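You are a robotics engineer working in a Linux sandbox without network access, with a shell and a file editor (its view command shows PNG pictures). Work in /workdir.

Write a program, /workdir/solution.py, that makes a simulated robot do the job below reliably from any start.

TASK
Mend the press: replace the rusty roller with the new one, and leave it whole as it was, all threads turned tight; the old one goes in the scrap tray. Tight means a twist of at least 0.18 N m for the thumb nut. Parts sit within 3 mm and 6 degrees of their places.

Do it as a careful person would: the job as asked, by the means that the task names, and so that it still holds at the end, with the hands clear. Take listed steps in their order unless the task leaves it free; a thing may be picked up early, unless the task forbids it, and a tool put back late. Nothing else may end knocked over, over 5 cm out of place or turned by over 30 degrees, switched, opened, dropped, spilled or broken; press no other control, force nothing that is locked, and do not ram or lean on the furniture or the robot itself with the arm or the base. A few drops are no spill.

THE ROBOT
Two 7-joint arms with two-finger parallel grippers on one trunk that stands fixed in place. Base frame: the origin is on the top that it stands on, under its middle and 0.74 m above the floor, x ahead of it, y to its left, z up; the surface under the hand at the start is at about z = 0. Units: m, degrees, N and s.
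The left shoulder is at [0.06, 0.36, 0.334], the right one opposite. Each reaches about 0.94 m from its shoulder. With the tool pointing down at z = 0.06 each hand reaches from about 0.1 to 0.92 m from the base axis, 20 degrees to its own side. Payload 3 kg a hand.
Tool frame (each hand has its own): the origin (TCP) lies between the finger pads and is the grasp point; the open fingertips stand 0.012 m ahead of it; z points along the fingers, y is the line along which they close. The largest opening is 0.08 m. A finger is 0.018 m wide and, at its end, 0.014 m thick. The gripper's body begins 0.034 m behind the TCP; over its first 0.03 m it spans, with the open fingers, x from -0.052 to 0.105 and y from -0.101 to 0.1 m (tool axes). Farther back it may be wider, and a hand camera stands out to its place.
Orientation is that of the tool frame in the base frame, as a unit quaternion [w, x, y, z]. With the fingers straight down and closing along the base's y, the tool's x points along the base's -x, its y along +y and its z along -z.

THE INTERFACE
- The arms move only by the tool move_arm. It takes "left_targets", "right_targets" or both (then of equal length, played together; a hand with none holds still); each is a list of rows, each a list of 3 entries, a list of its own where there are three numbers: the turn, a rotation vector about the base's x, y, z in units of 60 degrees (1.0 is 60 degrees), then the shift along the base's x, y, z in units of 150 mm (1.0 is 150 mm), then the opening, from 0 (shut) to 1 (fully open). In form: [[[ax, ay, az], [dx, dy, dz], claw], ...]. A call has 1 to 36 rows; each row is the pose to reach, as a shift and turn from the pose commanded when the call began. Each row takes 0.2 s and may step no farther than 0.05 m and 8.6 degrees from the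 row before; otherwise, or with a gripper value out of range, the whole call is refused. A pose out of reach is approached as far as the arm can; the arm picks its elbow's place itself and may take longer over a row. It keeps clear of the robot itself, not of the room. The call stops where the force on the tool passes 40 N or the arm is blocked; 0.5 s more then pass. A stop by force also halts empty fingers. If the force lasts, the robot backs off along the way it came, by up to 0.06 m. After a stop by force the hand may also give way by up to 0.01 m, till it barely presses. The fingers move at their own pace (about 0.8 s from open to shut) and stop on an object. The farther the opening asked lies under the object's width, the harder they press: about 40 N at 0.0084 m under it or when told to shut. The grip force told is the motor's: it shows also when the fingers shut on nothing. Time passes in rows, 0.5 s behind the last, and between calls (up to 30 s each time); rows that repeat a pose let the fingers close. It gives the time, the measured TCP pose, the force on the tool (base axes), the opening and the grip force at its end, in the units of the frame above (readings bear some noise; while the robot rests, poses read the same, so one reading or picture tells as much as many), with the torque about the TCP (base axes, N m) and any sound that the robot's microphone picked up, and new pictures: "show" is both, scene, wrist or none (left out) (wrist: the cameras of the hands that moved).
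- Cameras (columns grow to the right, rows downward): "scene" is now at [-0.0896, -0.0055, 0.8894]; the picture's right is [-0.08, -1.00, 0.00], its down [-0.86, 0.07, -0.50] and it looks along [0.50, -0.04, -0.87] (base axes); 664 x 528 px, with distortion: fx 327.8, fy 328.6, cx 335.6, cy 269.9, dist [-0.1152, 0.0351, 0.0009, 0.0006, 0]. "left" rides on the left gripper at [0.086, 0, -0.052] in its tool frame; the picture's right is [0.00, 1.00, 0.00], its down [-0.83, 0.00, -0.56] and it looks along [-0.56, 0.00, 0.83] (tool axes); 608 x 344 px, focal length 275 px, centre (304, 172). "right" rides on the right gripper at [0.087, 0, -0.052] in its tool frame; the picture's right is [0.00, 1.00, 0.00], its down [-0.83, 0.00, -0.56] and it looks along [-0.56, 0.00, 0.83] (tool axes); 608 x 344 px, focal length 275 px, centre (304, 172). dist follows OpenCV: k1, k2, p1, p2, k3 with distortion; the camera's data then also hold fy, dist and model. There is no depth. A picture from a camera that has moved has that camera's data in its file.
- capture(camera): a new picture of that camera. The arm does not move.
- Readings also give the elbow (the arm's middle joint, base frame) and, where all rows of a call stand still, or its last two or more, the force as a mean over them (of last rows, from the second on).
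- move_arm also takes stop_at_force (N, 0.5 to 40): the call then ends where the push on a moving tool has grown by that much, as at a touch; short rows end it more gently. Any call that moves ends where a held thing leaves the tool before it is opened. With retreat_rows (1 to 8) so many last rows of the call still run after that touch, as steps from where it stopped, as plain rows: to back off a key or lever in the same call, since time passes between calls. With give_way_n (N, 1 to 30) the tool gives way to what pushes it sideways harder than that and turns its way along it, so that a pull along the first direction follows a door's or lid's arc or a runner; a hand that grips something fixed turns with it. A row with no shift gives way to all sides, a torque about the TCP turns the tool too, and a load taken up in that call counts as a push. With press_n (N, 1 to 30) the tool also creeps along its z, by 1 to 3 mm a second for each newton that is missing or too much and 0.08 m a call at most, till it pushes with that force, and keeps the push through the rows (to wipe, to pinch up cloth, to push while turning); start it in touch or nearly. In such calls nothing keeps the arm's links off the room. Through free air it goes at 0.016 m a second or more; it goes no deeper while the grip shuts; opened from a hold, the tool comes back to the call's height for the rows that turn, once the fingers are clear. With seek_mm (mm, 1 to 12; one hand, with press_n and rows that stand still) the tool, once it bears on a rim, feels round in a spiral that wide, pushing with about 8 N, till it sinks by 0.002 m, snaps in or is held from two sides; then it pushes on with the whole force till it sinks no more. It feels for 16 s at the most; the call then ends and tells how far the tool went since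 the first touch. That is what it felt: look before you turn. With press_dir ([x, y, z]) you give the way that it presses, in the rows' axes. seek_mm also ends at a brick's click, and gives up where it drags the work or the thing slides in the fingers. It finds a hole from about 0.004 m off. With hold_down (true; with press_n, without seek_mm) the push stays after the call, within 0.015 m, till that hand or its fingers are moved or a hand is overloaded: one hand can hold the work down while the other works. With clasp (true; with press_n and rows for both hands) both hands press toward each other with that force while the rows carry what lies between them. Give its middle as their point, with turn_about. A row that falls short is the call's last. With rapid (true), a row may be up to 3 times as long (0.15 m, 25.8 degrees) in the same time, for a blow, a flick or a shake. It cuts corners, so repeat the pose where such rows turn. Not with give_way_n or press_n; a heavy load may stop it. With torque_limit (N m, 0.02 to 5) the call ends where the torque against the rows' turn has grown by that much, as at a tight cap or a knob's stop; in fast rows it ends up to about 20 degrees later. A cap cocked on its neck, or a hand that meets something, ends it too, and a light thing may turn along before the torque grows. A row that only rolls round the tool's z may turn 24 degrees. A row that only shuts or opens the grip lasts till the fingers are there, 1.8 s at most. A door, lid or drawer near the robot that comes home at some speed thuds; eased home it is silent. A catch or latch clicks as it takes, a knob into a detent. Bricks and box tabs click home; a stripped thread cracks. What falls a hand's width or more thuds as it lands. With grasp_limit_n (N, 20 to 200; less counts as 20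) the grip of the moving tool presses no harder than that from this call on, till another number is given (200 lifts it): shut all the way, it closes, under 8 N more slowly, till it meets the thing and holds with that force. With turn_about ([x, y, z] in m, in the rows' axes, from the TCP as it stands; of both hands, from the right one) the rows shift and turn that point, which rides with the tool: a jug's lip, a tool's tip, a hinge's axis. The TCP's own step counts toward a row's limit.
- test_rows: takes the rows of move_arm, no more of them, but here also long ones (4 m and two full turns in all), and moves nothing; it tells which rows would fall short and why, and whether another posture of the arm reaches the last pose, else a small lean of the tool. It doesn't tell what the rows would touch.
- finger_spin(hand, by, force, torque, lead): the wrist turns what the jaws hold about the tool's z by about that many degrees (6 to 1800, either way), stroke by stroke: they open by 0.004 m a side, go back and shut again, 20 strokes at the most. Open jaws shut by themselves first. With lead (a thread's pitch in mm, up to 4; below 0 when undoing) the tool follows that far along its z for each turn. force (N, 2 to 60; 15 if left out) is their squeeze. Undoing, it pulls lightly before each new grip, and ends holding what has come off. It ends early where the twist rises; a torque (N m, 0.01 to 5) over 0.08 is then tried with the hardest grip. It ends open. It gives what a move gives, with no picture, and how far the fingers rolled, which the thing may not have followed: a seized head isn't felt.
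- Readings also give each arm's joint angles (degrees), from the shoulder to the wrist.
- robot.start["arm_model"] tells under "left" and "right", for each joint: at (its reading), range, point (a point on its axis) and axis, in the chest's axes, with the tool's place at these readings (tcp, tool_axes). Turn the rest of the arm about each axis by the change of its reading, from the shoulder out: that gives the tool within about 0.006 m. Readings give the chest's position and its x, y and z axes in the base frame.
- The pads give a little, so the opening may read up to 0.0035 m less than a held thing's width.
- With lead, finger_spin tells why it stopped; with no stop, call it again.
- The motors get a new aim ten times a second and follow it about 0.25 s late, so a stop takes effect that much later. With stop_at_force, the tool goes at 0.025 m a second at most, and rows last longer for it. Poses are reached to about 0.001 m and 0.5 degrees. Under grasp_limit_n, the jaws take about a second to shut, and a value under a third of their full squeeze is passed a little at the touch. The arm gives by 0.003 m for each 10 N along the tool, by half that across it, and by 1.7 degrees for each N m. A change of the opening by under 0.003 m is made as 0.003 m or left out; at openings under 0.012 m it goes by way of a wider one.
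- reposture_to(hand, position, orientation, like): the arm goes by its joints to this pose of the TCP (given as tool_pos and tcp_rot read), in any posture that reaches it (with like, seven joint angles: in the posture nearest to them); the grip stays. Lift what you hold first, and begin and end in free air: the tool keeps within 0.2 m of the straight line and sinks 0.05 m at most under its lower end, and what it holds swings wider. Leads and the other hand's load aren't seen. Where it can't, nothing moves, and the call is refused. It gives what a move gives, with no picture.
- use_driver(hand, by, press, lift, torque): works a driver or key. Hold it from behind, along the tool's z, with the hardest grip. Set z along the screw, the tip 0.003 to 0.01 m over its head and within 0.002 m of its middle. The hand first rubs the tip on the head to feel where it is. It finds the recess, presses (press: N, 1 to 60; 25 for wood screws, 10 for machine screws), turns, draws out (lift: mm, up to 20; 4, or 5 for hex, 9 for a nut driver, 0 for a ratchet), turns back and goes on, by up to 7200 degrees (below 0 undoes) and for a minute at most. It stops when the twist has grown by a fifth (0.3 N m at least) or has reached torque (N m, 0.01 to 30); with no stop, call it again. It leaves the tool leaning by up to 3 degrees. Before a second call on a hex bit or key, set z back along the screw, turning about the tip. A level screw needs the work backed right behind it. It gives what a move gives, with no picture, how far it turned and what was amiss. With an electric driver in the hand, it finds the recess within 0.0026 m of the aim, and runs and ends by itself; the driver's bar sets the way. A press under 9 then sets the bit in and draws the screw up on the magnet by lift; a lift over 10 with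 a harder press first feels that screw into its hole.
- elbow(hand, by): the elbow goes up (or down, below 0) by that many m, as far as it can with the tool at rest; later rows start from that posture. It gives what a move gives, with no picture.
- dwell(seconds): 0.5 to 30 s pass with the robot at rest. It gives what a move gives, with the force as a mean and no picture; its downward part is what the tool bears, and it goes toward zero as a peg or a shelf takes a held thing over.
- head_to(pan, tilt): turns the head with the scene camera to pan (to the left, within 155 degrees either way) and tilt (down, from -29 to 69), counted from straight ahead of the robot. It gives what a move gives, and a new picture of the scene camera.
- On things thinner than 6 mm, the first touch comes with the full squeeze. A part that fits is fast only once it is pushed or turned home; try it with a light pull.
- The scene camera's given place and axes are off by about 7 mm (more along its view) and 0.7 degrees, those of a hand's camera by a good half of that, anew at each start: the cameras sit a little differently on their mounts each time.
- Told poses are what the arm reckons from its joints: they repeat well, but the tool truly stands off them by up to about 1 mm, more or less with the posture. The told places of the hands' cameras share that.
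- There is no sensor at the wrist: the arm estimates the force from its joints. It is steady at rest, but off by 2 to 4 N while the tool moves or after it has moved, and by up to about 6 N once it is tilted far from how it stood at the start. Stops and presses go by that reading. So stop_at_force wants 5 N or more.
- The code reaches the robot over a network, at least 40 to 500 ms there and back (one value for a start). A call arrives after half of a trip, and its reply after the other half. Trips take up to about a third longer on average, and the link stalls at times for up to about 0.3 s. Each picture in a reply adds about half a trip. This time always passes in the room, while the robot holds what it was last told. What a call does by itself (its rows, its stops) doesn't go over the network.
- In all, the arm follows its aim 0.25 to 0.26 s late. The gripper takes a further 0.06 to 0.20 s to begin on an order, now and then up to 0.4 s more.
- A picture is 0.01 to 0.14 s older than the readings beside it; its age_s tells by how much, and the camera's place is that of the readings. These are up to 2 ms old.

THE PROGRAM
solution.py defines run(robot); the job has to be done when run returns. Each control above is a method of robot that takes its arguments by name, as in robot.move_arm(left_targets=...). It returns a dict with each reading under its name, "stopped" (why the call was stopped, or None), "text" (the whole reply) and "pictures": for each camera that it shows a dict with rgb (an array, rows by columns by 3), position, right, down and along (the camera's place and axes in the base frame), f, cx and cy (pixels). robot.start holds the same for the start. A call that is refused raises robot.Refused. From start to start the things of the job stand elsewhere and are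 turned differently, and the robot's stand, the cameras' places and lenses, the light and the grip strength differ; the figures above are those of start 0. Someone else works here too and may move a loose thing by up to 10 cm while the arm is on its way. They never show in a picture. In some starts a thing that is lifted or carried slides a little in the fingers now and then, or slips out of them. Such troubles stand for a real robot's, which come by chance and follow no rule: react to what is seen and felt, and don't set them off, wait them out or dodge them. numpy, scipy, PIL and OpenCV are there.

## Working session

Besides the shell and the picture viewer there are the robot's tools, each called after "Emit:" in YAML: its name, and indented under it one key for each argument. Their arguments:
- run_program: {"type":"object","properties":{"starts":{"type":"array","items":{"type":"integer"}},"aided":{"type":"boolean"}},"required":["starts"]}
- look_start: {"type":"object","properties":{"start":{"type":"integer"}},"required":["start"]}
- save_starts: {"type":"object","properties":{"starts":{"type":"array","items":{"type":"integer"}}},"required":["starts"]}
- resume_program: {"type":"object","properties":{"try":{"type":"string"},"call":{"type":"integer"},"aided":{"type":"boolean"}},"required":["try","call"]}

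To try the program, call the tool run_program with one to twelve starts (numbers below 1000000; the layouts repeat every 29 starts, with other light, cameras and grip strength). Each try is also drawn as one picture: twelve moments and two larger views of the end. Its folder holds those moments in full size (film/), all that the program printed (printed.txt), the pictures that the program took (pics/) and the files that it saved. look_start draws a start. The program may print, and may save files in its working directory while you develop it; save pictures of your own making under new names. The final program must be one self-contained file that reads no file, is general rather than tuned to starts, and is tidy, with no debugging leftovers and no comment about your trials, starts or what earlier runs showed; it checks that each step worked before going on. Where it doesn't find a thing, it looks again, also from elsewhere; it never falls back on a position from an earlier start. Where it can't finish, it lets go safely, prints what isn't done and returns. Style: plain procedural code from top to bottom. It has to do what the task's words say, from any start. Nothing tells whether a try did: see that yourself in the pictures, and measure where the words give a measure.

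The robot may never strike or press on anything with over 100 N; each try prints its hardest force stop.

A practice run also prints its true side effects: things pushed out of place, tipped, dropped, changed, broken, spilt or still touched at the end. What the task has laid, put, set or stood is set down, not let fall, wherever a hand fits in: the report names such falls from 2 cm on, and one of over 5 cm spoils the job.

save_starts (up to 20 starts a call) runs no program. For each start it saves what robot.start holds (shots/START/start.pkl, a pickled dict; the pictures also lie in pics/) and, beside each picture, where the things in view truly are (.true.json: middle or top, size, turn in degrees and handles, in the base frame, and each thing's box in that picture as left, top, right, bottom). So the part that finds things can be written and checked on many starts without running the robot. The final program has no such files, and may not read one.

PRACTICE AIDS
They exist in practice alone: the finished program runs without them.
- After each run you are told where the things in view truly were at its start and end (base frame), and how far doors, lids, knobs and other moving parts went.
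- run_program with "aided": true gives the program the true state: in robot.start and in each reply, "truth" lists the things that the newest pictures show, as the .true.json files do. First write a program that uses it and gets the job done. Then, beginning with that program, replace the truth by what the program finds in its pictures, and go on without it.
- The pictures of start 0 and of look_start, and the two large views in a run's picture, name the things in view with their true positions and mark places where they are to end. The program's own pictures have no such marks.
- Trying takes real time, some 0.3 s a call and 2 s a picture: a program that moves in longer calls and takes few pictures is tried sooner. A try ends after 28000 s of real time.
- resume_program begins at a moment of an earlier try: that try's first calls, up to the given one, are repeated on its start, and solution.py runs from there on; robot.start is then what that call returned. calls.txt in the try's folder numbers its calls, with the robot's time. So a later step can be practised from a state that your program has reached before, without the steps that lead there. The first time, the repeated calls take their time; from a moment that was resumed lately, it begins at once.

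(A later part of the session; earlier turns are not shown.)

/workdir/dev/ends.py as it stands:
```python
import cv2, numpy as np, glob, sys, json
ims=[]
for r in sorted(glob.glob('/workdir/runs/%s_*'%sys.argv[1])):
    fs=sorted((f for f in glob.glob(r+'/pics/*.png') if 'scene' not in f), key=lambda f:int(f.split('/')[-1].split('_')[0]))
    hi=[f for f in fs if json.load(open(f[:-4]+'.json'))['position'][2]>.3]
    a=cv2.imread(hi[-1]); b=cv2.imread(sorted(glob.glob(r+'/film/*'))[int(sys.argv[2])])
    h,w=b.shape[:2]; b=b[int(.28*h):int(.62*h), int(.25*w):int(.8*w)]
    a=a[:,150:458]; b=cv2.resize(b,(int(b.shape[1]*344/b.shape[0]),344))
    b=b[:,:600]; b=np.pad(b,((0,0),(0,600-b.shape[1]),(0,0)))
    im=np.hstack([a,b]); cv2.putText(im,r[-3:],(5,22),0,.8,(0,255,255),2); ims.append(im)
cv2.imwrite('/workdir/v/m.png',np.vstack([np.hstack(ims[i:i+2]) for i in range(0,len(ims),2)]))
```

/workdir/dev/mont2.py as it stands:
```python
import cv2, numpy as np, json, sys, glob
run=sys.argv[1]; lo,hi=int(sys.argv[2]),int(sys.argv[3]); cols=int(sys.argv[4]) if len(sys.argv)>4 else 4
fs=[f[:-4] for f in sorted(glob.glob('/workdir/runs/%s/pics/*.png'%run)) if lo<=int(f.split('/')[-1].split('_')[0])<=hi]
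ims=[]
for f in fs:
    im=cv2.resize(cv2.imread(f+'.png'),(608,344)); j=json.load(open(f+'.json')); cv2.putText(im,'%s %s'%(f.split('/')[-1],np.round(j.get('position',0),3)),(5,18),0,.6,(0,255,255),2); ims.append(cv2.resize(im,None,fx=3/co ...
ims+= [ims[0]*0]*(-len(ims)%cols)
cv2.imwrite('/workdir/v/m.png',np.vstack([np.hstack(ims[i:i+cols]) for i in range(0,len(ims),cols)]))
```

View /workdir/v/m.png

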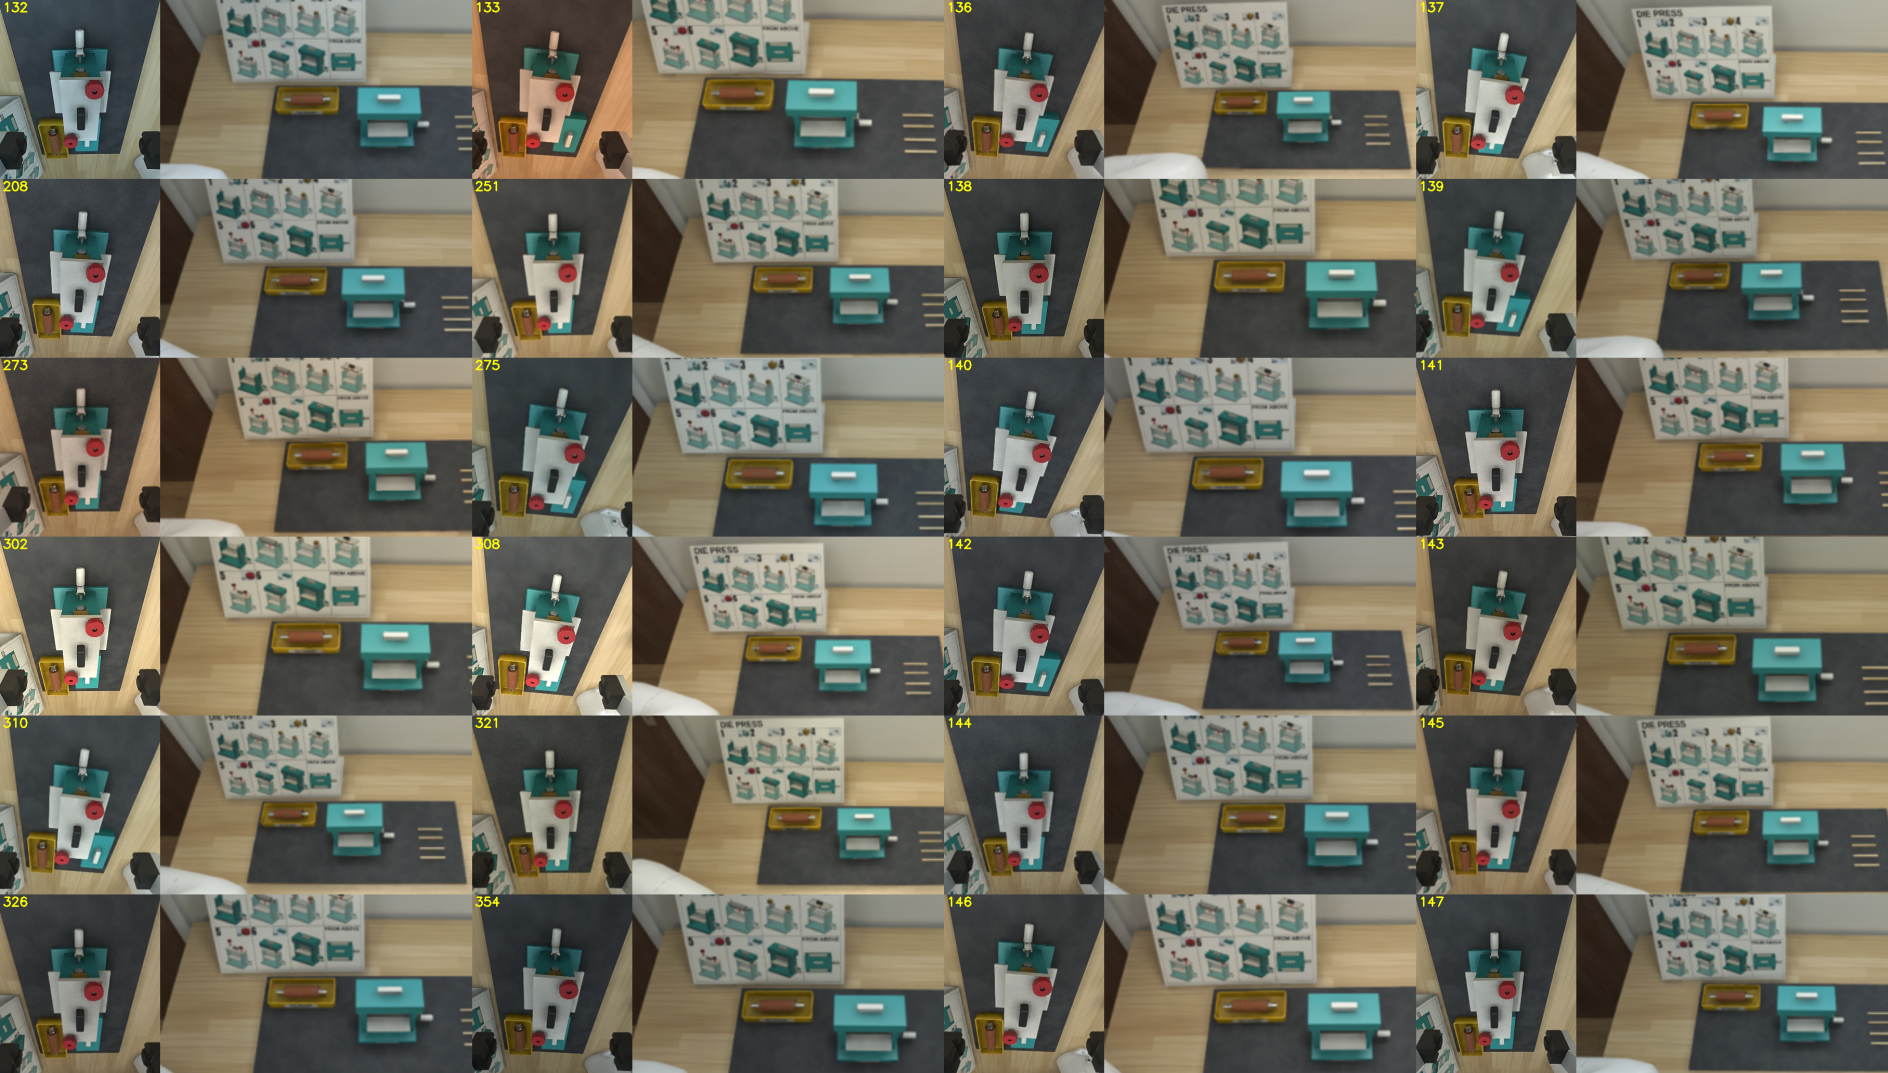

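Emit:
run_program:
  starts: [1009,4721,18333,52060,90417,133702,270514,388881,512345,640098,777013,951260]

```text
start 1009: the program ran to its end; ended at 1427 s after 471 calls; force stops 0; side effects: none; picture: runs/045_start1009/film.png
truly, at the start (base frame, m): new roller middle [0.305, -0.19, 0.025], turned -90.0 degrees; top cover middle [0.355, 0.05, 0.156], turned -90.0 degrees; press scrap top [0.44, 0.28, 0.013], turned -90.0 degrees; leaflet middle [0.618, 0.32, 0.133], turned -90.0 degrees; scrap tray middle [0.44, 0.28, 0.023], turned -90.0 degrees; press crank middle [0.355, 0.038, 0.062], turned to -0.0 degrees (shut 0.0, open 360.0); die press frame middle [0.355, 0.05, 0.081], turned -90.0 degrees
truly, at the end (base frame, m): new roller middle [0.355, 0.049, 0.102], turned -90.0 degrees; bearing block middle [0.355, 0.109, 0.12], turned -90.0 degrees; bearing block middle [0.355, -0.011, 0.12], turned -90.0 degrees; top plate middle [0.356, 0.05, 0.144], turned -90.0 degrees; top cover middle [0.356, 0.05, 0.156], turned -90.0 degrees; thumb nut middle [0.375, 0.109, 0.147], turned -171.0 degrees; rusty roller middle [0.44, 0.28, 0.029], turned -90.0 degrees; press scrap top [0.44, 0.28, 0.013], turned -90.0 degrees; paint middle [0.32, -0.555, 0.025], turned -90.0 degrees; dabber middle [0.245, -0.505, 0.034], turned 90.0 degrees; woodblock middle [0.325, -0.45, 0.012], turned -85.0 degrees; tray middle [0.48, -0.5, 0.013], turned -90.0 degrees
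truly, parts that move: press crank turns from 0 (shut) to 360 (open) degrees: -0 at the start, -0 to -0 on the way, -0 at the end
The press is mended.

start 4721: the program ran to its end; ended at 1834 s after 592 calls; force stops 0; side effects: none; picture: runs/045_start4721/film.png
truly, at the start (base frame, m): new roller middle [0.305, -0.19, 0.025], turned -90.0 degrees; top cover middle [0.355, 0.05, 0.156], turned -90.0 degrees; press scrap top [0.44, 0.28, 0.013], turned -90.0 degrees; leaflet middle [0.618, 0.32, 0.133], turned -90.0 degrees; scrap tray middle [0.44, 0.28, 0.023], turned -90.0 degrees; press crank middle [0.355, 0.038, 0.062], turned to -0.0 degrees (shut 0.0, open 360.0)
truly, at the end (base frame, m): new roller middle [0.355, 0.049, 0.102], turned -90.0 degrees; bearing block middle [0.355, 0.11, 0.12], turned -90.0 degrees; bearing block middle [0.355, -0.01, 0.12], turned -90.0 degrees; top plate middle [0.355, 0.05, 0.144], turned -90.0 degrees; top cover middle [0.355, 0.051, 0.156], turned -90.0 degrees; thumb nut middle [0.335, -0.01, 0.147], turned -146.0 degrees; rusty roller middle [0.44, 0.281, 0.029], turned -90.0 degrees; press scrap top [0.44, 0.28, 0.013], turned -90.0 degrees; paint middle [0.32, -0.555, 0.025], turned -90.0 degrees; dabber middle [0.245, -0.505, 0.034], turned 90.0 degrees; woodblock middle [0.325, -0.45, 0.012], turned -85.0 degrees; tray middle [0.48, -0.5, 0.013], turned -90.0 degrees
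truly, parts that move: press crank turns from 0 (shut) to 360 (open) degrees: -0 at the start, -0 to -0 on the way, -0 at the end
Trying again: the right bearing block slipped out of the fingers.
Trying again: the right bearing block has to be set down and taken afresh.
Trying again: the right bearing block slipped out of the fingers.
Trying again: the right bearing block has to be set down and taken afresh.
The press is mended.

start 18333: the program ran to its end; ended at 1651 s after 592 calls; force stops 0; side effects: none; picture: runs/045_start18333/film.png
truly, at the start (base frame, m): new roller middle [0.305, -0.24, 0.025], turned -90.0 degrees; top cover middle [0.355, 0.0, 0.156], turned -90.0 degrees; press scrap top [0.44, 0.23, 0.013], turned -90.0 degrees; leaflet middle [0.618, 0.27, 0.133], turned -90.0 degrees; scrap tray middle [0.44, 0.23, 0.023], turned -90.0 degrees; press crank middle [0.355, -0.012, 0.062], turned to -0.0 degrees (shut 0.0, open 360.0); die press frame middle [0.355, 0.0, 0.081], turned -90.0 degrees
truly, at the end (base frame, m): new roller middle [0.355, -0.001, 0.102], turned -90.0 degrees; bearing block middle [0.355, 0.059, 0.12], turned -90.0 degrees; bearing block middle [0.356, -0.06, 0.12], turned -90.0 degrees; top plate middle [0.355, 0.0, 0.144], turned -90.0 degrees; top cover middle [0.355, 0.0, 0.156], turned -90.0 degrees; thumb nut middle [0.335, -0.06, 0.147], turned -135.0 degrees; rusty roller middle [0.44, 0.23, 0.029], turned -90.0 degrees; press scrap top [0.44, 0.23, 0.013], turned -90.0 degrees; paint middle [0.32, -0.605, 0.025], turned -90.0 degrees; dabber middle [0.245, -0.555, 0.034], turned 90.0 degrees; woodblock middle [0.325, -0.5, 0.012], turned -85.0 degrees; tray middle [0.48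, -0.55, 0.013], turned -90.0 degrees
truly, parts that move: press crank turns from 0 (shut) to 360 (open) degrees: -0 at the start, -0 to -0 on the way, -0 at the end
Trying again: the left bearing block slipped out of the fingers.
Trying again: the left bearing block has to be set down and taken afresh.
Trying again: the left bearing block has to be set down and taken afresh.
Trying again: the left bearing block has to be set down and taken afresh.
Trying again: the left bearing block has to be set down and taken afresh.
Trying again: the top plate slipped out of the fingers.
The press is mended.

start 52060: the program ran to its end; ended at 1435 s after 452 calls; force stops 0; side effects: none; picture: runs/045_start52060/film.png
truly, at the start (base frame, m): new roller middle [0.305, -0.24, 0.025], turned -90.0 degrees; top cover middle [0.355, 0.0, 0.156], turned -90.0 degrees; press scrap top [0.44, 0.23, 0.013], turned -90.0 degrees; leaflet middle [0.618, 0.27, 0.133], turned -90.0 degrees; scrap tray middle [0.44, 0.23, 0.023], turned -90.0 degrees; press crank middle [0.355, -0.012, 0.062], turned to -0.0 degrees (shut 0.0, open 360.0); die press frame middle [0.355, 0.0, 0.081], turned -90.0 degrees; project board middle [0.355, 0.0, 0.008], turned -90.0 degrees
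truly, at the end (base frame, m): new roller middle [0.355, -0.001, 0.102], turned -90.0 degrees; bearing block middle [0.355, 0.06, 0.12], turned -90.0 degrees; top cover middle [0.355, 0.001, 0.156], turned -90.0 degrees; thumb nut middle [0.375, 0.06, 0.147], turned 113.0 degrees; rusty roller middle [0.439, 0.231, 0.029], turned -90.0 degrees; press scrap top [0.44, 0.23, 0.013], turned -90.0 degrees; paint middle [0.32, -0.605, 0.025], turned -90.0 degrees; dabber middle [0.245, -0.555, 0.034], turned 90.0 degrees; woodblock middle [0.325, -0.5, 0.012], turned -85.0 degrees; tray middle [0.48, -0.55, 0.013], turned -90.0 degrees
truly, parts that move: press crank turns from 0 (shut) to 360 (open) degrees: -0 at the start, -0 to -0 on the way, -0 at the end
The press is mended.

start 90417: the program ran to its end; ended at 1813 s after 602 calls; force stops 0; side effects: none; picture: runs/045_start90417/film.png
truly, at the start (base frame, m): new roller middle [0.255, -0.24, 0.025], turned -90.0 degrees; top cover middle [0.305, 0.0, 0.156], turned -90.0 degrees; press scrap top [0.39, 0.23, 0.013], turned -90.0 degrees; leaflet middle [0.568, 0.27, 0.133], turned -90.0 degrees; scrap tray middle [0.39, 0.23, 0.023], turned -90.0 degrees
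truly, at the end (base frame, m): new roller middle [0.305, 0.0, 0.102], turned -90.0 degrees; bearing block middle [0.305, 0.06, 0.12], turned -90.0 degrees; top plate middle [0.306, 0.0, 0.144], turned -90.0 degrees; top cover middle [0.306, 0.0, 0.156], turned -90.0 degrees; thumb nut middle [0.285, -0.06, 0.147], turned -142.0 degrees; rusty roller middle [0.39, 0.231, 0.029], turned -90.0 degrees; press scrap top [0.39, 0.23, 0.013], turned -90.0 degrees; paint middle [0.27, -0.605, 0.025], turned -90.0 degrees; woodblock middle [0.275, -0.5, 0.012], turned -85.0 degrees; tray middle [0.43, -0.55, 0.013], turned -90.0 degrees
truly, parts that move: press crank turns from 0 (shut) to 360 (open) degrees: -0 at the start, -0 to -0 on the way, -0 at the end
Trying again: the left bearing block slipped out of the fingers.
Trying again: the left bearing block has to be set down and taken afresh.
Trying again: the left bearing block has to be set down and taken afresh.
Trying again: the left bearing block has to be set down and taken afresh.
Trying again: the left bearing block has to be set down and taken afresh.
The press is mended.

start 133702: the program ran to its end; ended at 1504 s after 438 calls; force stops 0; side effects: none; picture: runs/045_start133702/film.png
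truly, at the start (base frame, m): new roller middle [0.305, -0.29, 0.025], turned -90.0 degrees; bearing block middle [0.355, -0.11, 0.12], turned -90.0 degrees; top cover middle [0.355, -0.05, 0.156], turned -90.0 degrees; rusty roller middle [0.355, -0.05, 0.102], turned -90.0 degrees; press scrap top [0.44, 0.18, 0.013], turned -90.0 degrees; leaflet middle [0.618, 0.22, 0.133], turned -90.0 degrees; scrap tray middle [0.44, 0.18, 0.023], turned -90.0 degrees
truly, at the end (base frame, m): new roller middle [0.354, -0.052, 0.102], turned -91.0 degrees; bearing block middle [0.353, -0.111, 0.12], turned -91.0 degrees; top plate middle [0.355, -0.05, 0.144], turned -91.0 degrees; top cover middle [0.354, -0.05, 0.156], turned -91.0 degrees; rusty roller middle [0.44, 0.181, 0.029], turned -89.0 degrees; press scrap top [0.441, 0.181, 0.013], turned -90.0 degrees; paint middle [0.32, -0.655, 0.025], turned -90.0 degrees; dabber middle [0.245, -0.605, 0.034], turned 90.0 degrees; woodblock middle [0.325, -0.55, 0.012], turned -85.0 degrees; tray middle [0.48, -0.6, 0.013], turned -90.0 degrees
truly, parts that move: press crank turns from 0 (shut) to 360 (open) degrees: -0 at the start, -0 to -0 on the way, 0 at the end
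The press is mended.

start 270514: the program ran to its end; ended at 1447 s after 442 calls; force stops 0; side effects: none; picture: runs/045_start270514/film.png
truly, at the start (base frame, m): new roller middle [0.305, -0.29, 0.025], turned -90.0 degrees; top cover middle [0.355, -0.05, 0.156], turned -90.0 degrees; press scrap top [0.44, 0.18, 0.013], turned -90.0 degrees; leaflet middle [0.618, 0.22, 0.133], turned -90.0 degrees; scrap tray middle [0.44, 0.18, 0.023], turned -90.0 degrees; press crank middle [0.355, -0.062, 0.062], turned to -0.0 degrees (shut 0.0, open 360.0); die press frame middle [0.355, -0.05, 0.081], turned -90.0 degrees; project board middle [0.355, -0.05, 0.008], turned -90.0 degrees; tray middle [0.48, -0.6, 0.013], turned -90.0 degrees; woodblock middle [0.325, -0.55, 0.012], turned -85.0 degrees
truly, at the end (base frame, m): new roller middle [0.355, -0.05, 0.102], turned -90.0 degrees; top plate middle [0.356, -0.05, 0.144], turned -90.0 degrees; top cover middle [0.356, -0.049, 0.156], turned -90.0 degrees; rusty roller middle [0.441, 0.18, 0.029], turned -90.0 degrees; press scrap top [0.44, 0.181, 0.013], turned -90.0 degrees; paint middle [0.32, -0.655, 0.025], turned -90.0 degrees; dabber middle [0.245, -0.605, 0.034], turned 90.0 degrees; woodblock middle [0.325, -0.55, 0.012], turned -85.0 degrees; tray middle [0.48, -0.6, 0.013], turned -90.0 degrees
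truly, parts that move: press crank turns from 0 (shut) to 360 (open) degrees: -0 at the start, -0 to -0 on the way, 0 at the end
The press is mended.

start 388881: the program ran to its end; ended at 1655 s after 491 calls; force stops 0; side effects: none; picture: runs/045_start388881/film.png
truly, at the start (base frame, m): new roller middle [0.305, -0.19, 0.025], turned -90.0 degrees; top cover middle [0.355, 0.05, 0.156], turned -90.0 degrees; press scrap top [0.44, 0.28, 0.013], turned -90.0 degrees; leaflet middle [0.618, 0.32, 0.133], turned -90.0 degrees; scrap tray middle [0.44, 0.28, 0.023], turned -90.0 degrees
truly, at the end (base frame, m): new roller middle [0.355, 0.049, 0.102], turned -90.0 degrees; bearing block middle [0.355, 0.11, 0.12], turned -90.0 degrees; bearing block middle [0.355, -0.01, 0.12], turned -89.0 degrees; top plate middle [0.356, 0.05, 0.144], turned -90.0 degrees; top cover middle [0.355, 0.051, 0.156], turned -90.0 degrees; thumb nut middle [0.375, 0.11, 0.147], turned -169.0 degrees; rusty roller middle [0.44, 0.281, 0.029], turned -90.0 degrees; press scrap top [0.44, 0.28, 0.013], turned -90.0 degrees; paint middle [0.32, -0.555, 0.025], turned -90.0 degrees; dabber middle [0.245, -0.505, 0.034], turned 90.0 degrees; woodblock middle [0.325, -0.45, 0.012], turned -85.0 degrees; tray middle [0.48, -0.5, 0.013], turned -90.0 degrees
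truly, parts that move: press crank turns from 0 (shut) to 360 (open) degrees: -0 at the start, -0 to -0 on the way, -0 at the end
Trying again: the cover slipped out of the fingers.
The press is mended.

start 512345: the program ran to its end; ended at 1480 s after 446 calls; force stops 0; side effects: none; picture: runs/045_start512345/film.png
truly, at the start (base frame, m): new roller middle [0.305, -0.29, 0.025], turned -90.0 degrees; top cover middle [0.355, -0.05, 0.156], turned -90.0 degrees; press scrap top [0.44, 0.18, 0.013], turned -90.0 degrees; leaflet middle [0.618, 0.22, 0.133], turned -90.0 degrees; scrap tray middle [0.44, 0.18, 0.023], turned -90.0 degrees
truly, at the end (base frame, m): new roller middle [0.355, -0.051, 0.102], turned -90.0 degrees; top plate middle [0.355, -0.05, 0.144], turned -90.0 degrees; top cover middle [0.356, -0.05, 0.156], turned -90.0 degrees; thumb nut middle [0.335, -0.11, 0.147], turned 79.0 degrees; rusty roller middle [0.44, 0.181, 0.029], turned -90.0 degrees; press scrap top [0.44, 0.18, 0.013], turned -90.0 degrees; paint middle [0.32, -0.655, 0.025], turned -90.0 degrees; dabber middle [0.245, -0.605, 0.034], turned 90.0 degrees; woodblock middle [0.325, -0.55, 0.012], turned -85.0 degrees; tray middle [0.48, -0.6, 0.013], turned -90.0 degrees
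truly, parts that move: press crank turns from 0 (shut) to 360 (open) degrees: -0 at the start, -0 to -0 on the way, -0 at the end
The press is mended.

start 640098: the program ran to its end; ended at 1401 s after 442 calls; force stops 0; side effects: none; picture: runs/045_start640098/film.png
truly, at the start (base frame, m): new roller middle [0.305, -0.24, 0.025], turned -90.0 degrees; top cover middle [0.355, 0.0, 0.156], turned -90.0 degrees; press scrap top [0.44, 0.23, 0.013], turned -90.0 degrees; leaflet middle [0.618, 0.27, 0.133], turned -90.0 degrees; scrap tray middle [0.44, 0.23, 0.023], turned -90.0 degrees; press crank middle [0.355, -0.012, 0.062], turned to -0.0 degrees (shut 0.0, open 360.0); die press frame middle [0.355, 0.0, 0.081], turned -90.0 degrees
truly, at the end (base frame, m): new roller middle [0.355, -0.001, 0.102], turned -90.0 degrees; bearing block middle [0.355, 0.06, 0.12], turned -90.0 degrees; bearing block middle [0.355, -0.06, 0.12], turned -90.0 degrees; top plate middle [0.355, 0.0, 0.144], turned -90.0 degrees; top cover middle [0.356, 0.0, 0.156], turned -90.0 degrees; rusty roller middle [0.441, 0.23, 0.029], turned -90.0 degrees; press scrap top [0.44, 0.23, 0.013], turned -90.0 degrees; paint middle [0.32, -0.605, 0.025], turned -90.0 degrees; dabber middle [0.245, -0.555, 0.034], turned 90.0 degrees; woodblock middle [0.325, -0.5, 0.012], turned -85.0 degrees; tray middle [0.48, -0.55, 0.013], turned -90.0 degrees
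truly, parts that move: press crank turns from 0 (shut) to 360 (open) degrees: -0 at the start, -0 to -0 on the way, 0 at the end
The press is mended.

start 777013: the program ran to its end; ended at 1438 s after 473 calls; force stops 0; side effects: none; picture: runs/045_start777013/film.png
truly, at the start (base frame, m): new roller middle [0.305, -0.29, 0.025], turned -90.0 degrees; top cover middle [0.355, -0.05, 0.156], turned -90.0 degrees; press scrap top [0.44, 0.18, 0.013], turned -90.0 degrees; leaflet middle [0.618, 0.22, 0.133], turned -90.0 degrees; tray middle [0.48, -0.6, 0.013], turned -90.0 degrees
truly, at the end (base frame, m): new roller middle [0.355, -0.05, 0.102], turned -90.0 degrees; bearing block middle [0.355, -0.109, 0.12], turned -89.0 degrees; top plate middle [0.354, -0.05, 0.144], turned -89.0 degrees; top cover middle [0.354, -0.049, 0.156], turned -89.0 degrees; rusty roller middle [0.44, 0.181, 0.029], turned -90.0 degrees; press scrap top [0.44, 0.18, 0.013], turned -90.0 degrees; paint middle [0.32, -0.655, 0.025], turned -90.0 degrees; dabber middle [0.245, -0.605, 0.034], turned 90.0 degrees; woodblock middle [0.325, -0.55, 0.012], turned -85.0 degrees; tray middle [0.48, -0.6, 0.013], turned -90.0 degrees
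truly, parts that move: press crank turns from 0 (shut) to 360 (open) degrees: -0 at the start, -0 to -0 on the way, -0 at the end
The press is mended.

start 951260: the program ran to its end; ended at 1726 s after 586 calls; force stops 0; side effects: none; picture: runs/045_start951260/film.png
truly, at the start (base frame, m): new roller middle [0.305, -0.29, 0.025], turned -90.0 degrees; top cover middle [0.355, -0.05, 0.156], turned -90.0 degrees; press scrap top [0.44, 0.18, 0.013], turned -90.0 degrees; leaflet middle [0.618, 0.22, 0.133], turned -90.0 degrees; press crank middle [0.355, -0.062, 0.062], turned to -0.0 degrees (shut 0.0, open 360.0); die press frame middle [0.355, -0.05, 0.081], turned -90.0 degrees; scrap tray middle [0.44, 0.18, 0.023], turned -90.0 degrees; project board middle [0.355, -0.05, 0.008], turned -90.0 degrees
truly, at the end (base frame, m): new roller middle [0.355, -0.051, 0.102], turned -90.0 degrees; top plate middle [0.355, -0.05, 0.144], turned -90.0 degrees; top cover middle [0.356, -0.05, 0.156], turned -90.0 degrees; rusty roller middle [0.44, 0.18, 0.029], turned -90.0 degrees; press scrap top [0.44, 0.18, 0.013], turned -90.0 degrees; paint middle [0.32, -0.655, 0.025], turned -90.0 degrees; dabber middle [0.245, -0.605, 0.034], turned 90.0 degrees; woodblock middle [0.325, -0.55, 0.012], turned -85.0 degrees; tray middle [0.48, -0.6, 0.013], turned -90.0 degrees
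truly, parts that move: press crank turns from 0 (shut) to 360 (open) degrees: -0 at the start, -0 to -0 on the way, 0 at the end
Trying again: the left thumb nut does not go in.
The press is mended.
```

```bash
cd /workdir && python3 dev/mont2.py 045_start951260 350 560 6
```

```text
(no output)
```

View /workdir/v/m.png

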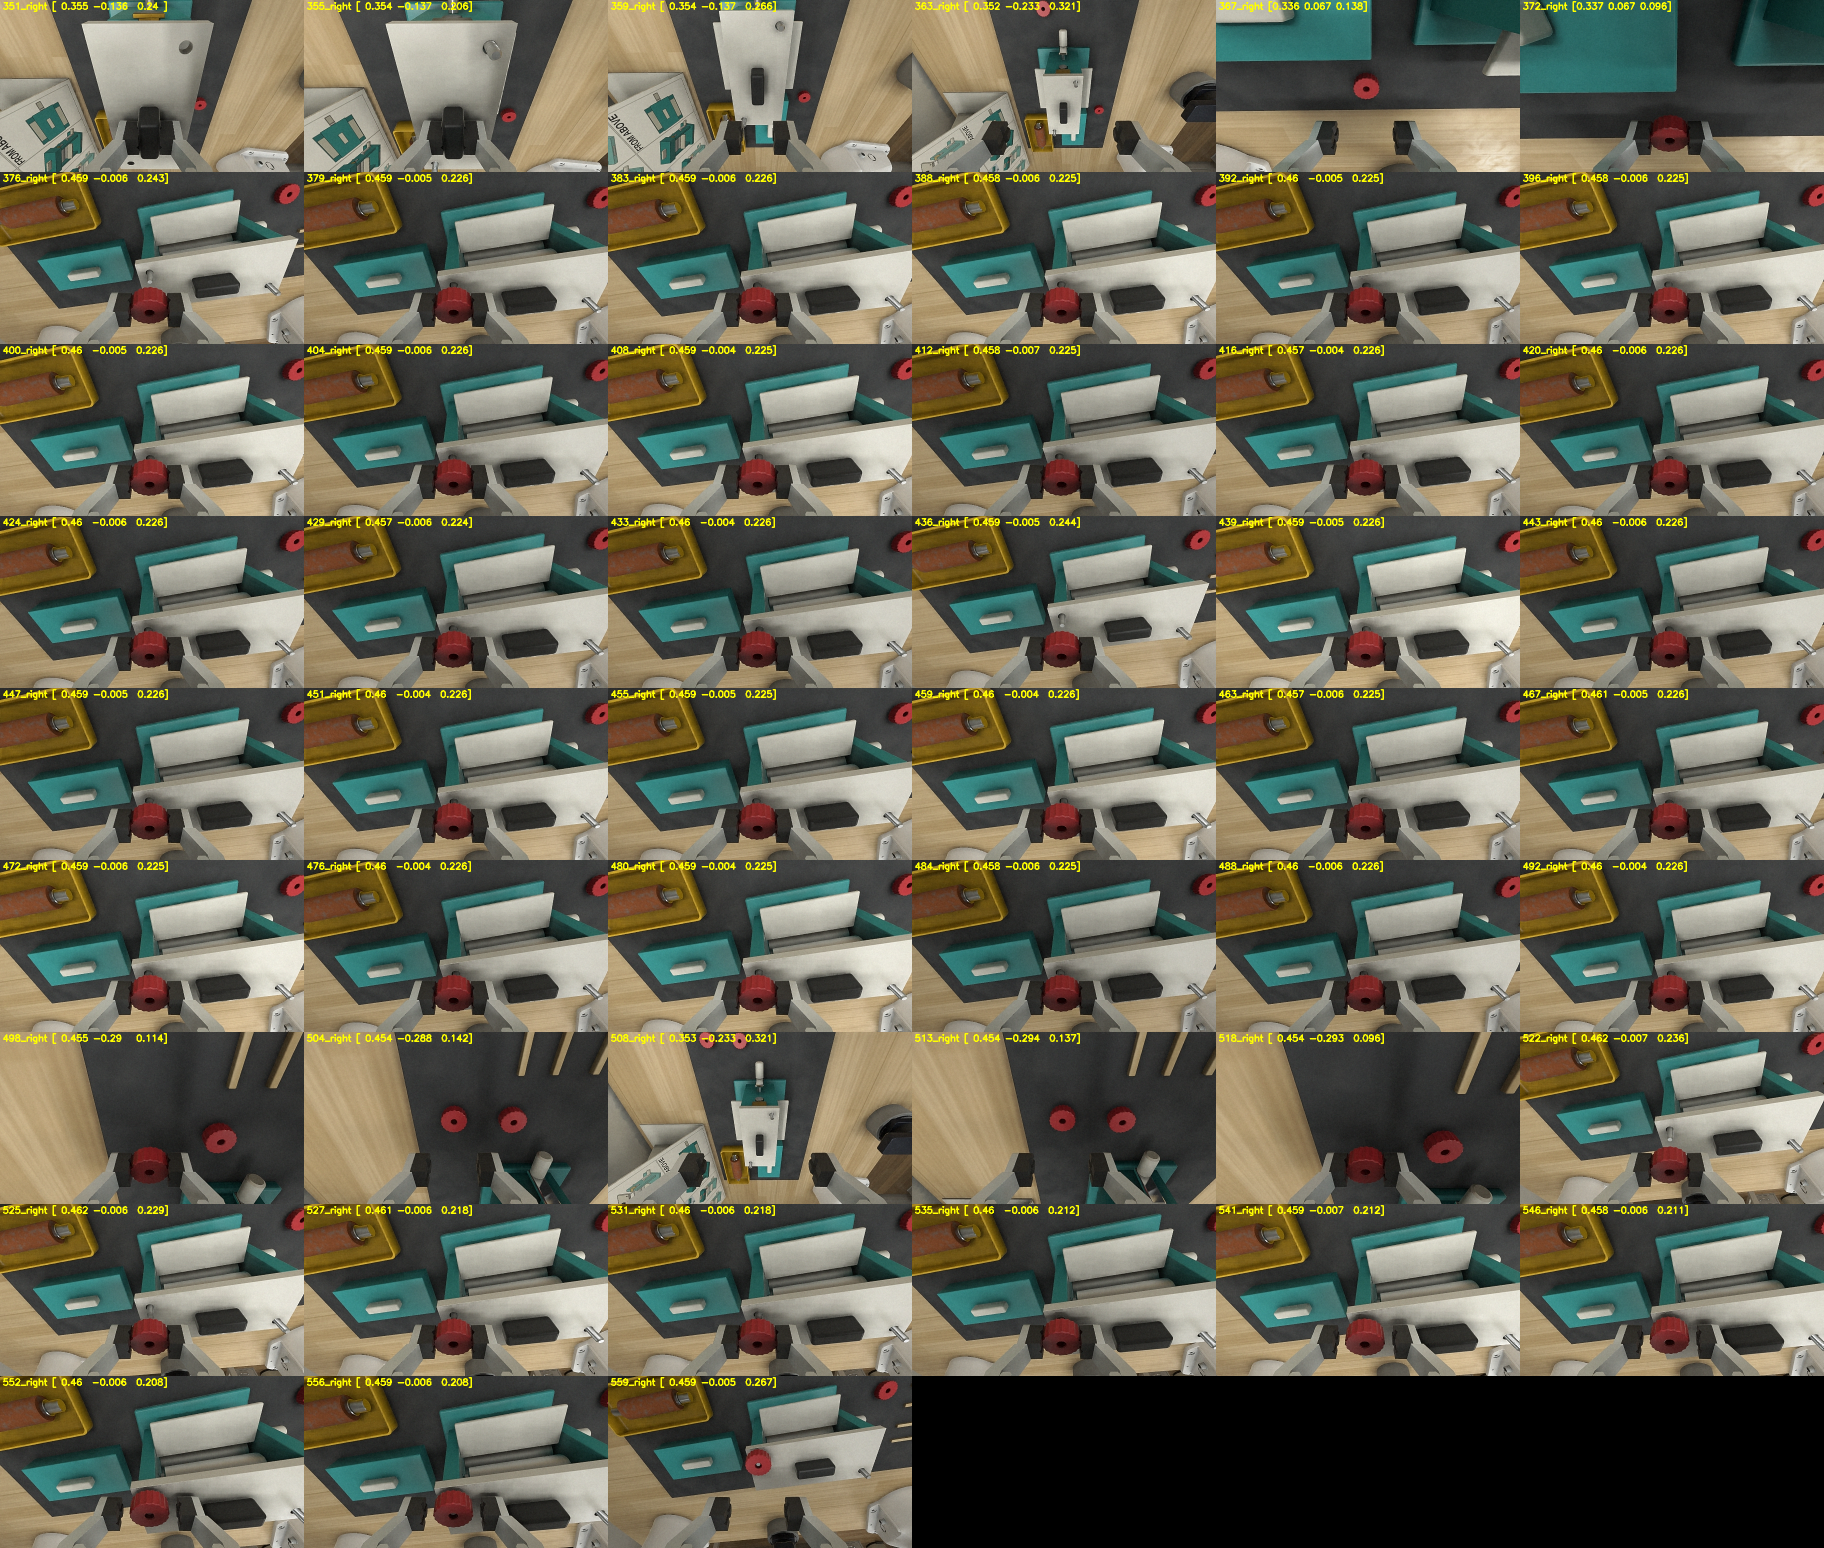

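```bash
cd /workdir && cmp solution.py dev/final_v32.py && cmp solution.py runs/045_start951260/solution.py && echo same; grep -nE "open\(|pickle|truth|imwrite|\.save|import " solution.py; grep -n "print(" solution.py; python3 -m pyflakes solution.py 2>/dev/null | head
R=$(ls -d runs/041_* runs/042_* runs/044_* runs/045_*); echo tries $(echo $R | wc -w)
for p in "mended" "slipped out" "did not get" "afresh" "does not go in" "fell short" "Trying again" "Stopping"; do echo "$p: tries $(for r in $R; do grep -l "$p" $r/printed.txt; done | wc -l), events $(for r in $R; do grep "$p" $r/printed.txt; done | wc -l)"; done; python3 dev/ends.py 045 -1
```

```text
same
7:from contextlib import suppress
8:from itertools import product
9:from types import SimpleNamespace
11:import cv2
12:import numpy as np
13:from scipy.spatial import ConvexHull
14:from scipy.spatial.transform import Rotation
1513:            print(f'Trying again: {setback}.')
1532:    print('Not done: the hand could not be taken clear.')
1568:        print('The press is mended.')
1570:        print(f'Stopping: {reason}. Not done: {"; ".join(words for _, _, words in left)}.')
tries 48
mended: tries 48, events 48
slipped out: tries 13, events 21
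did not get: tries 5, events 5
afresh: tries 11, events 23
does not go in: tries 1, events 1
fell short: tries 1, events 1
Trying again: tries 20, events 51
Stopping: tries 0, events 0
```

View /workdir/v/m.png

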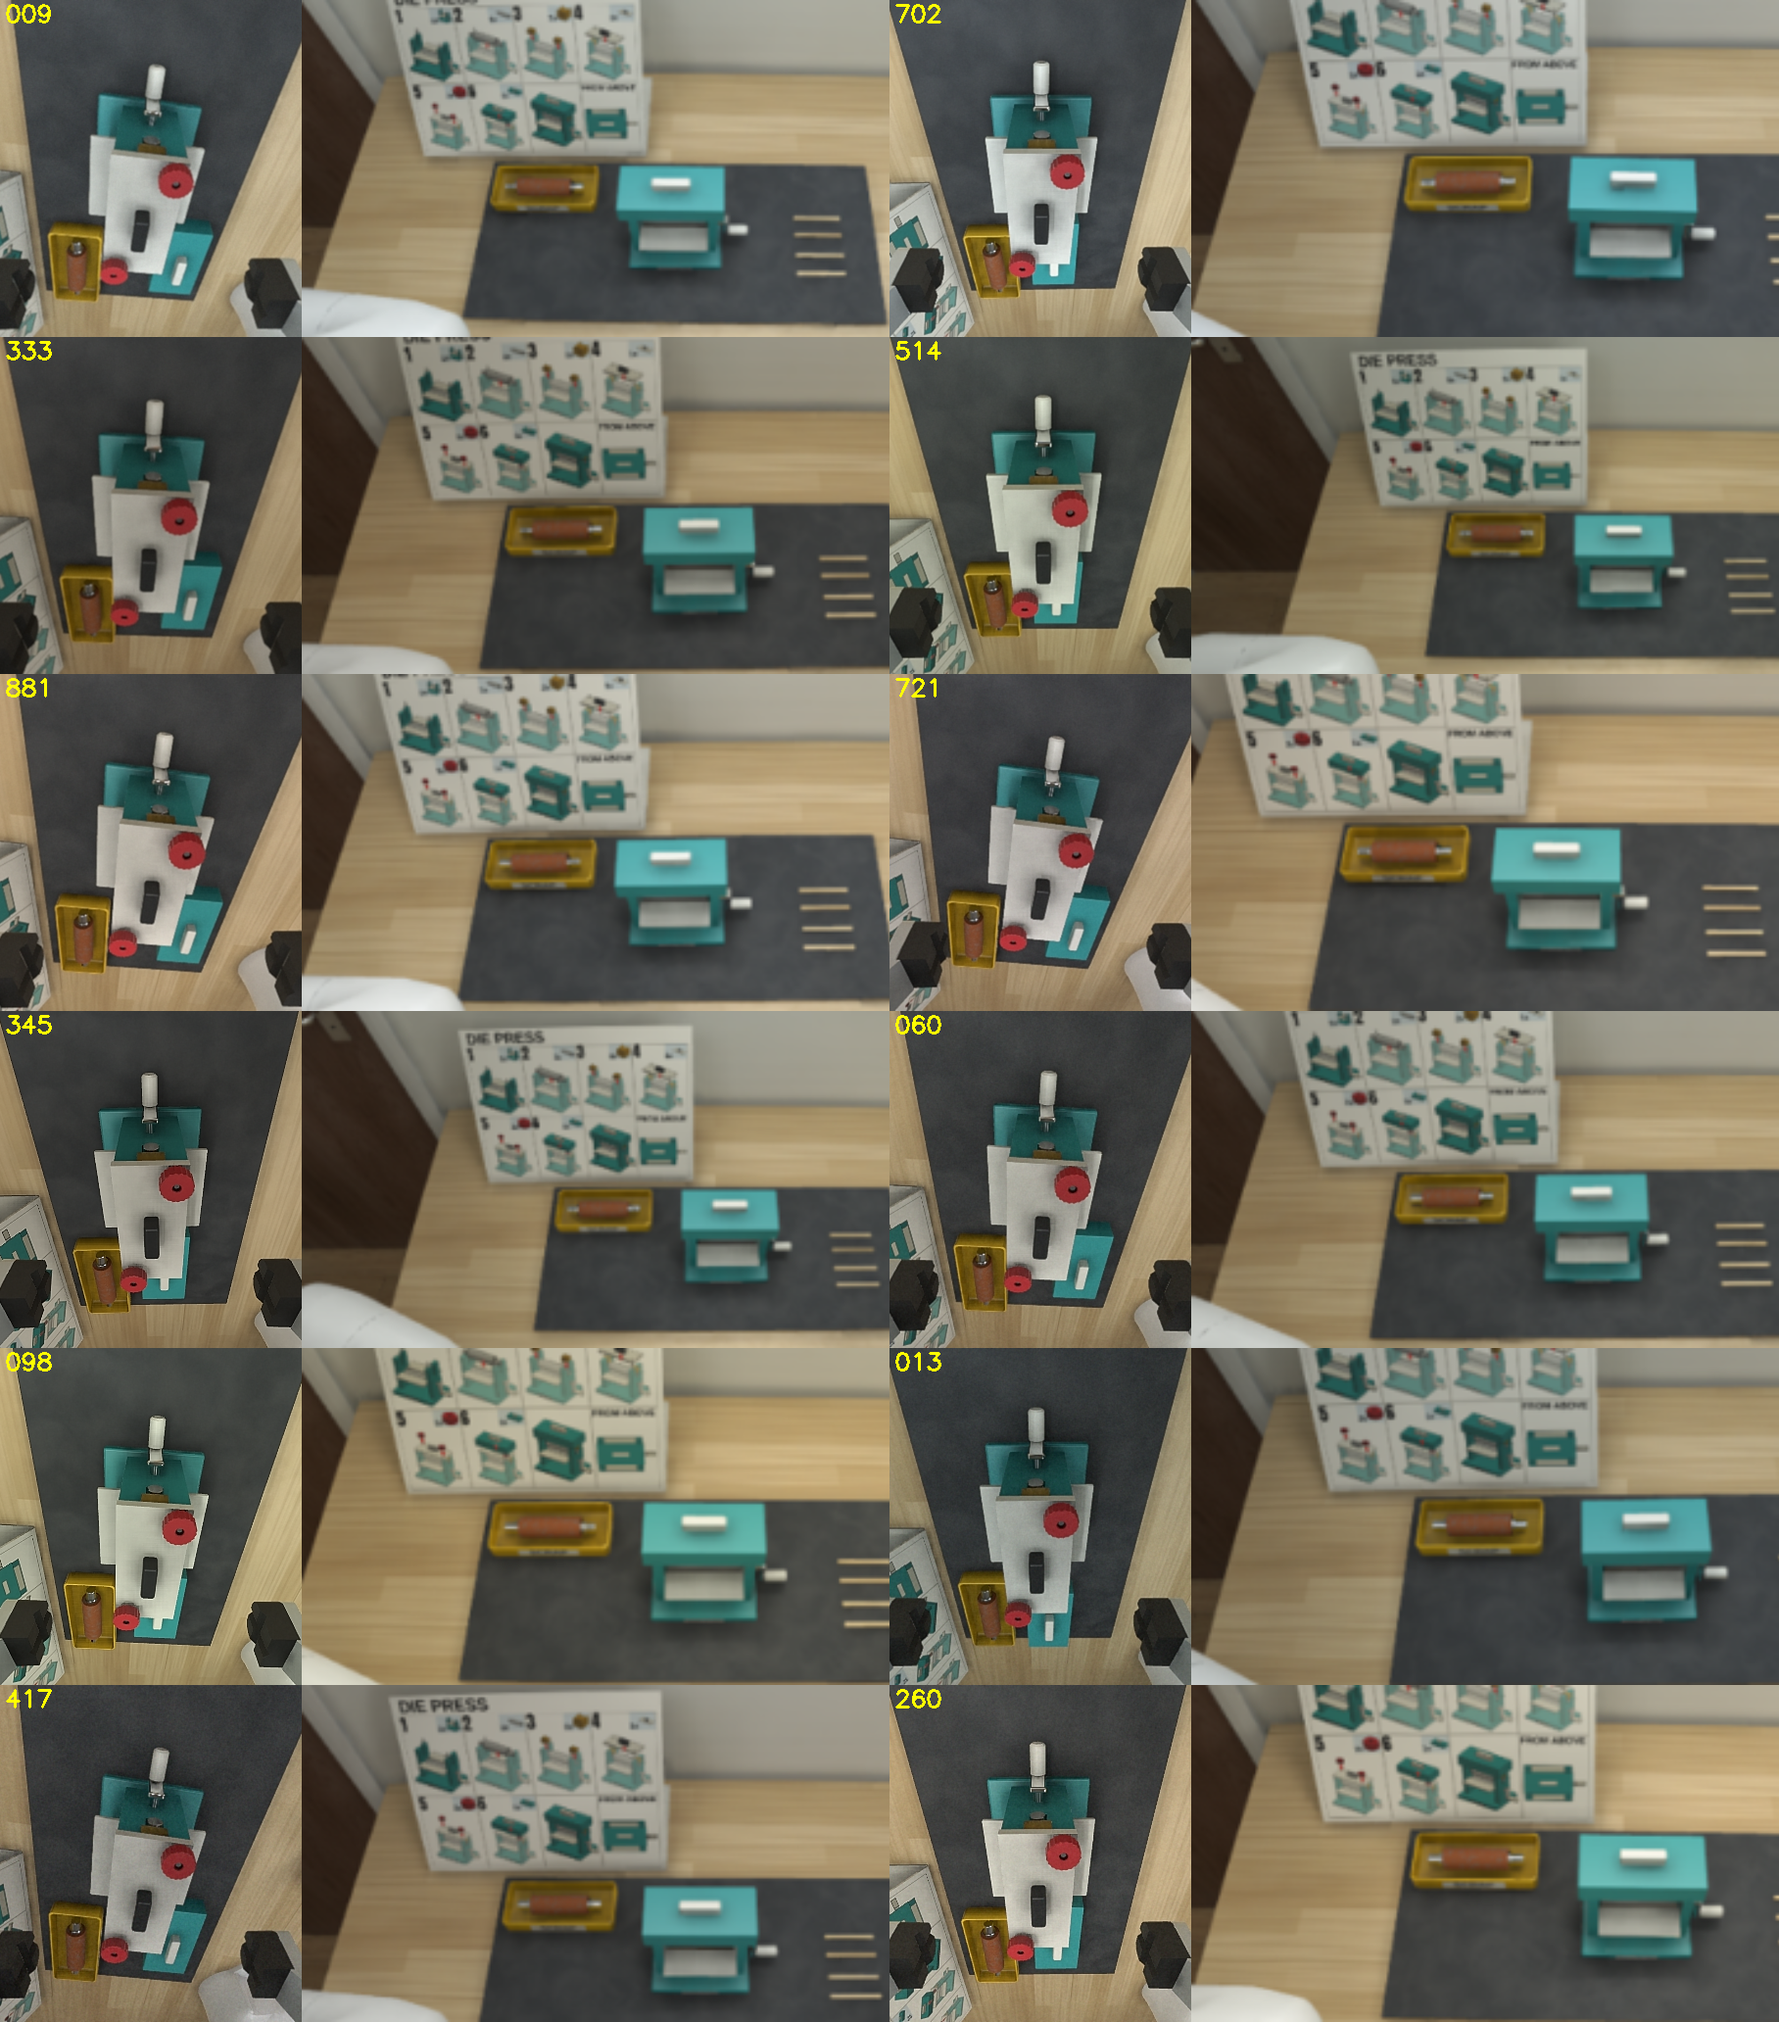

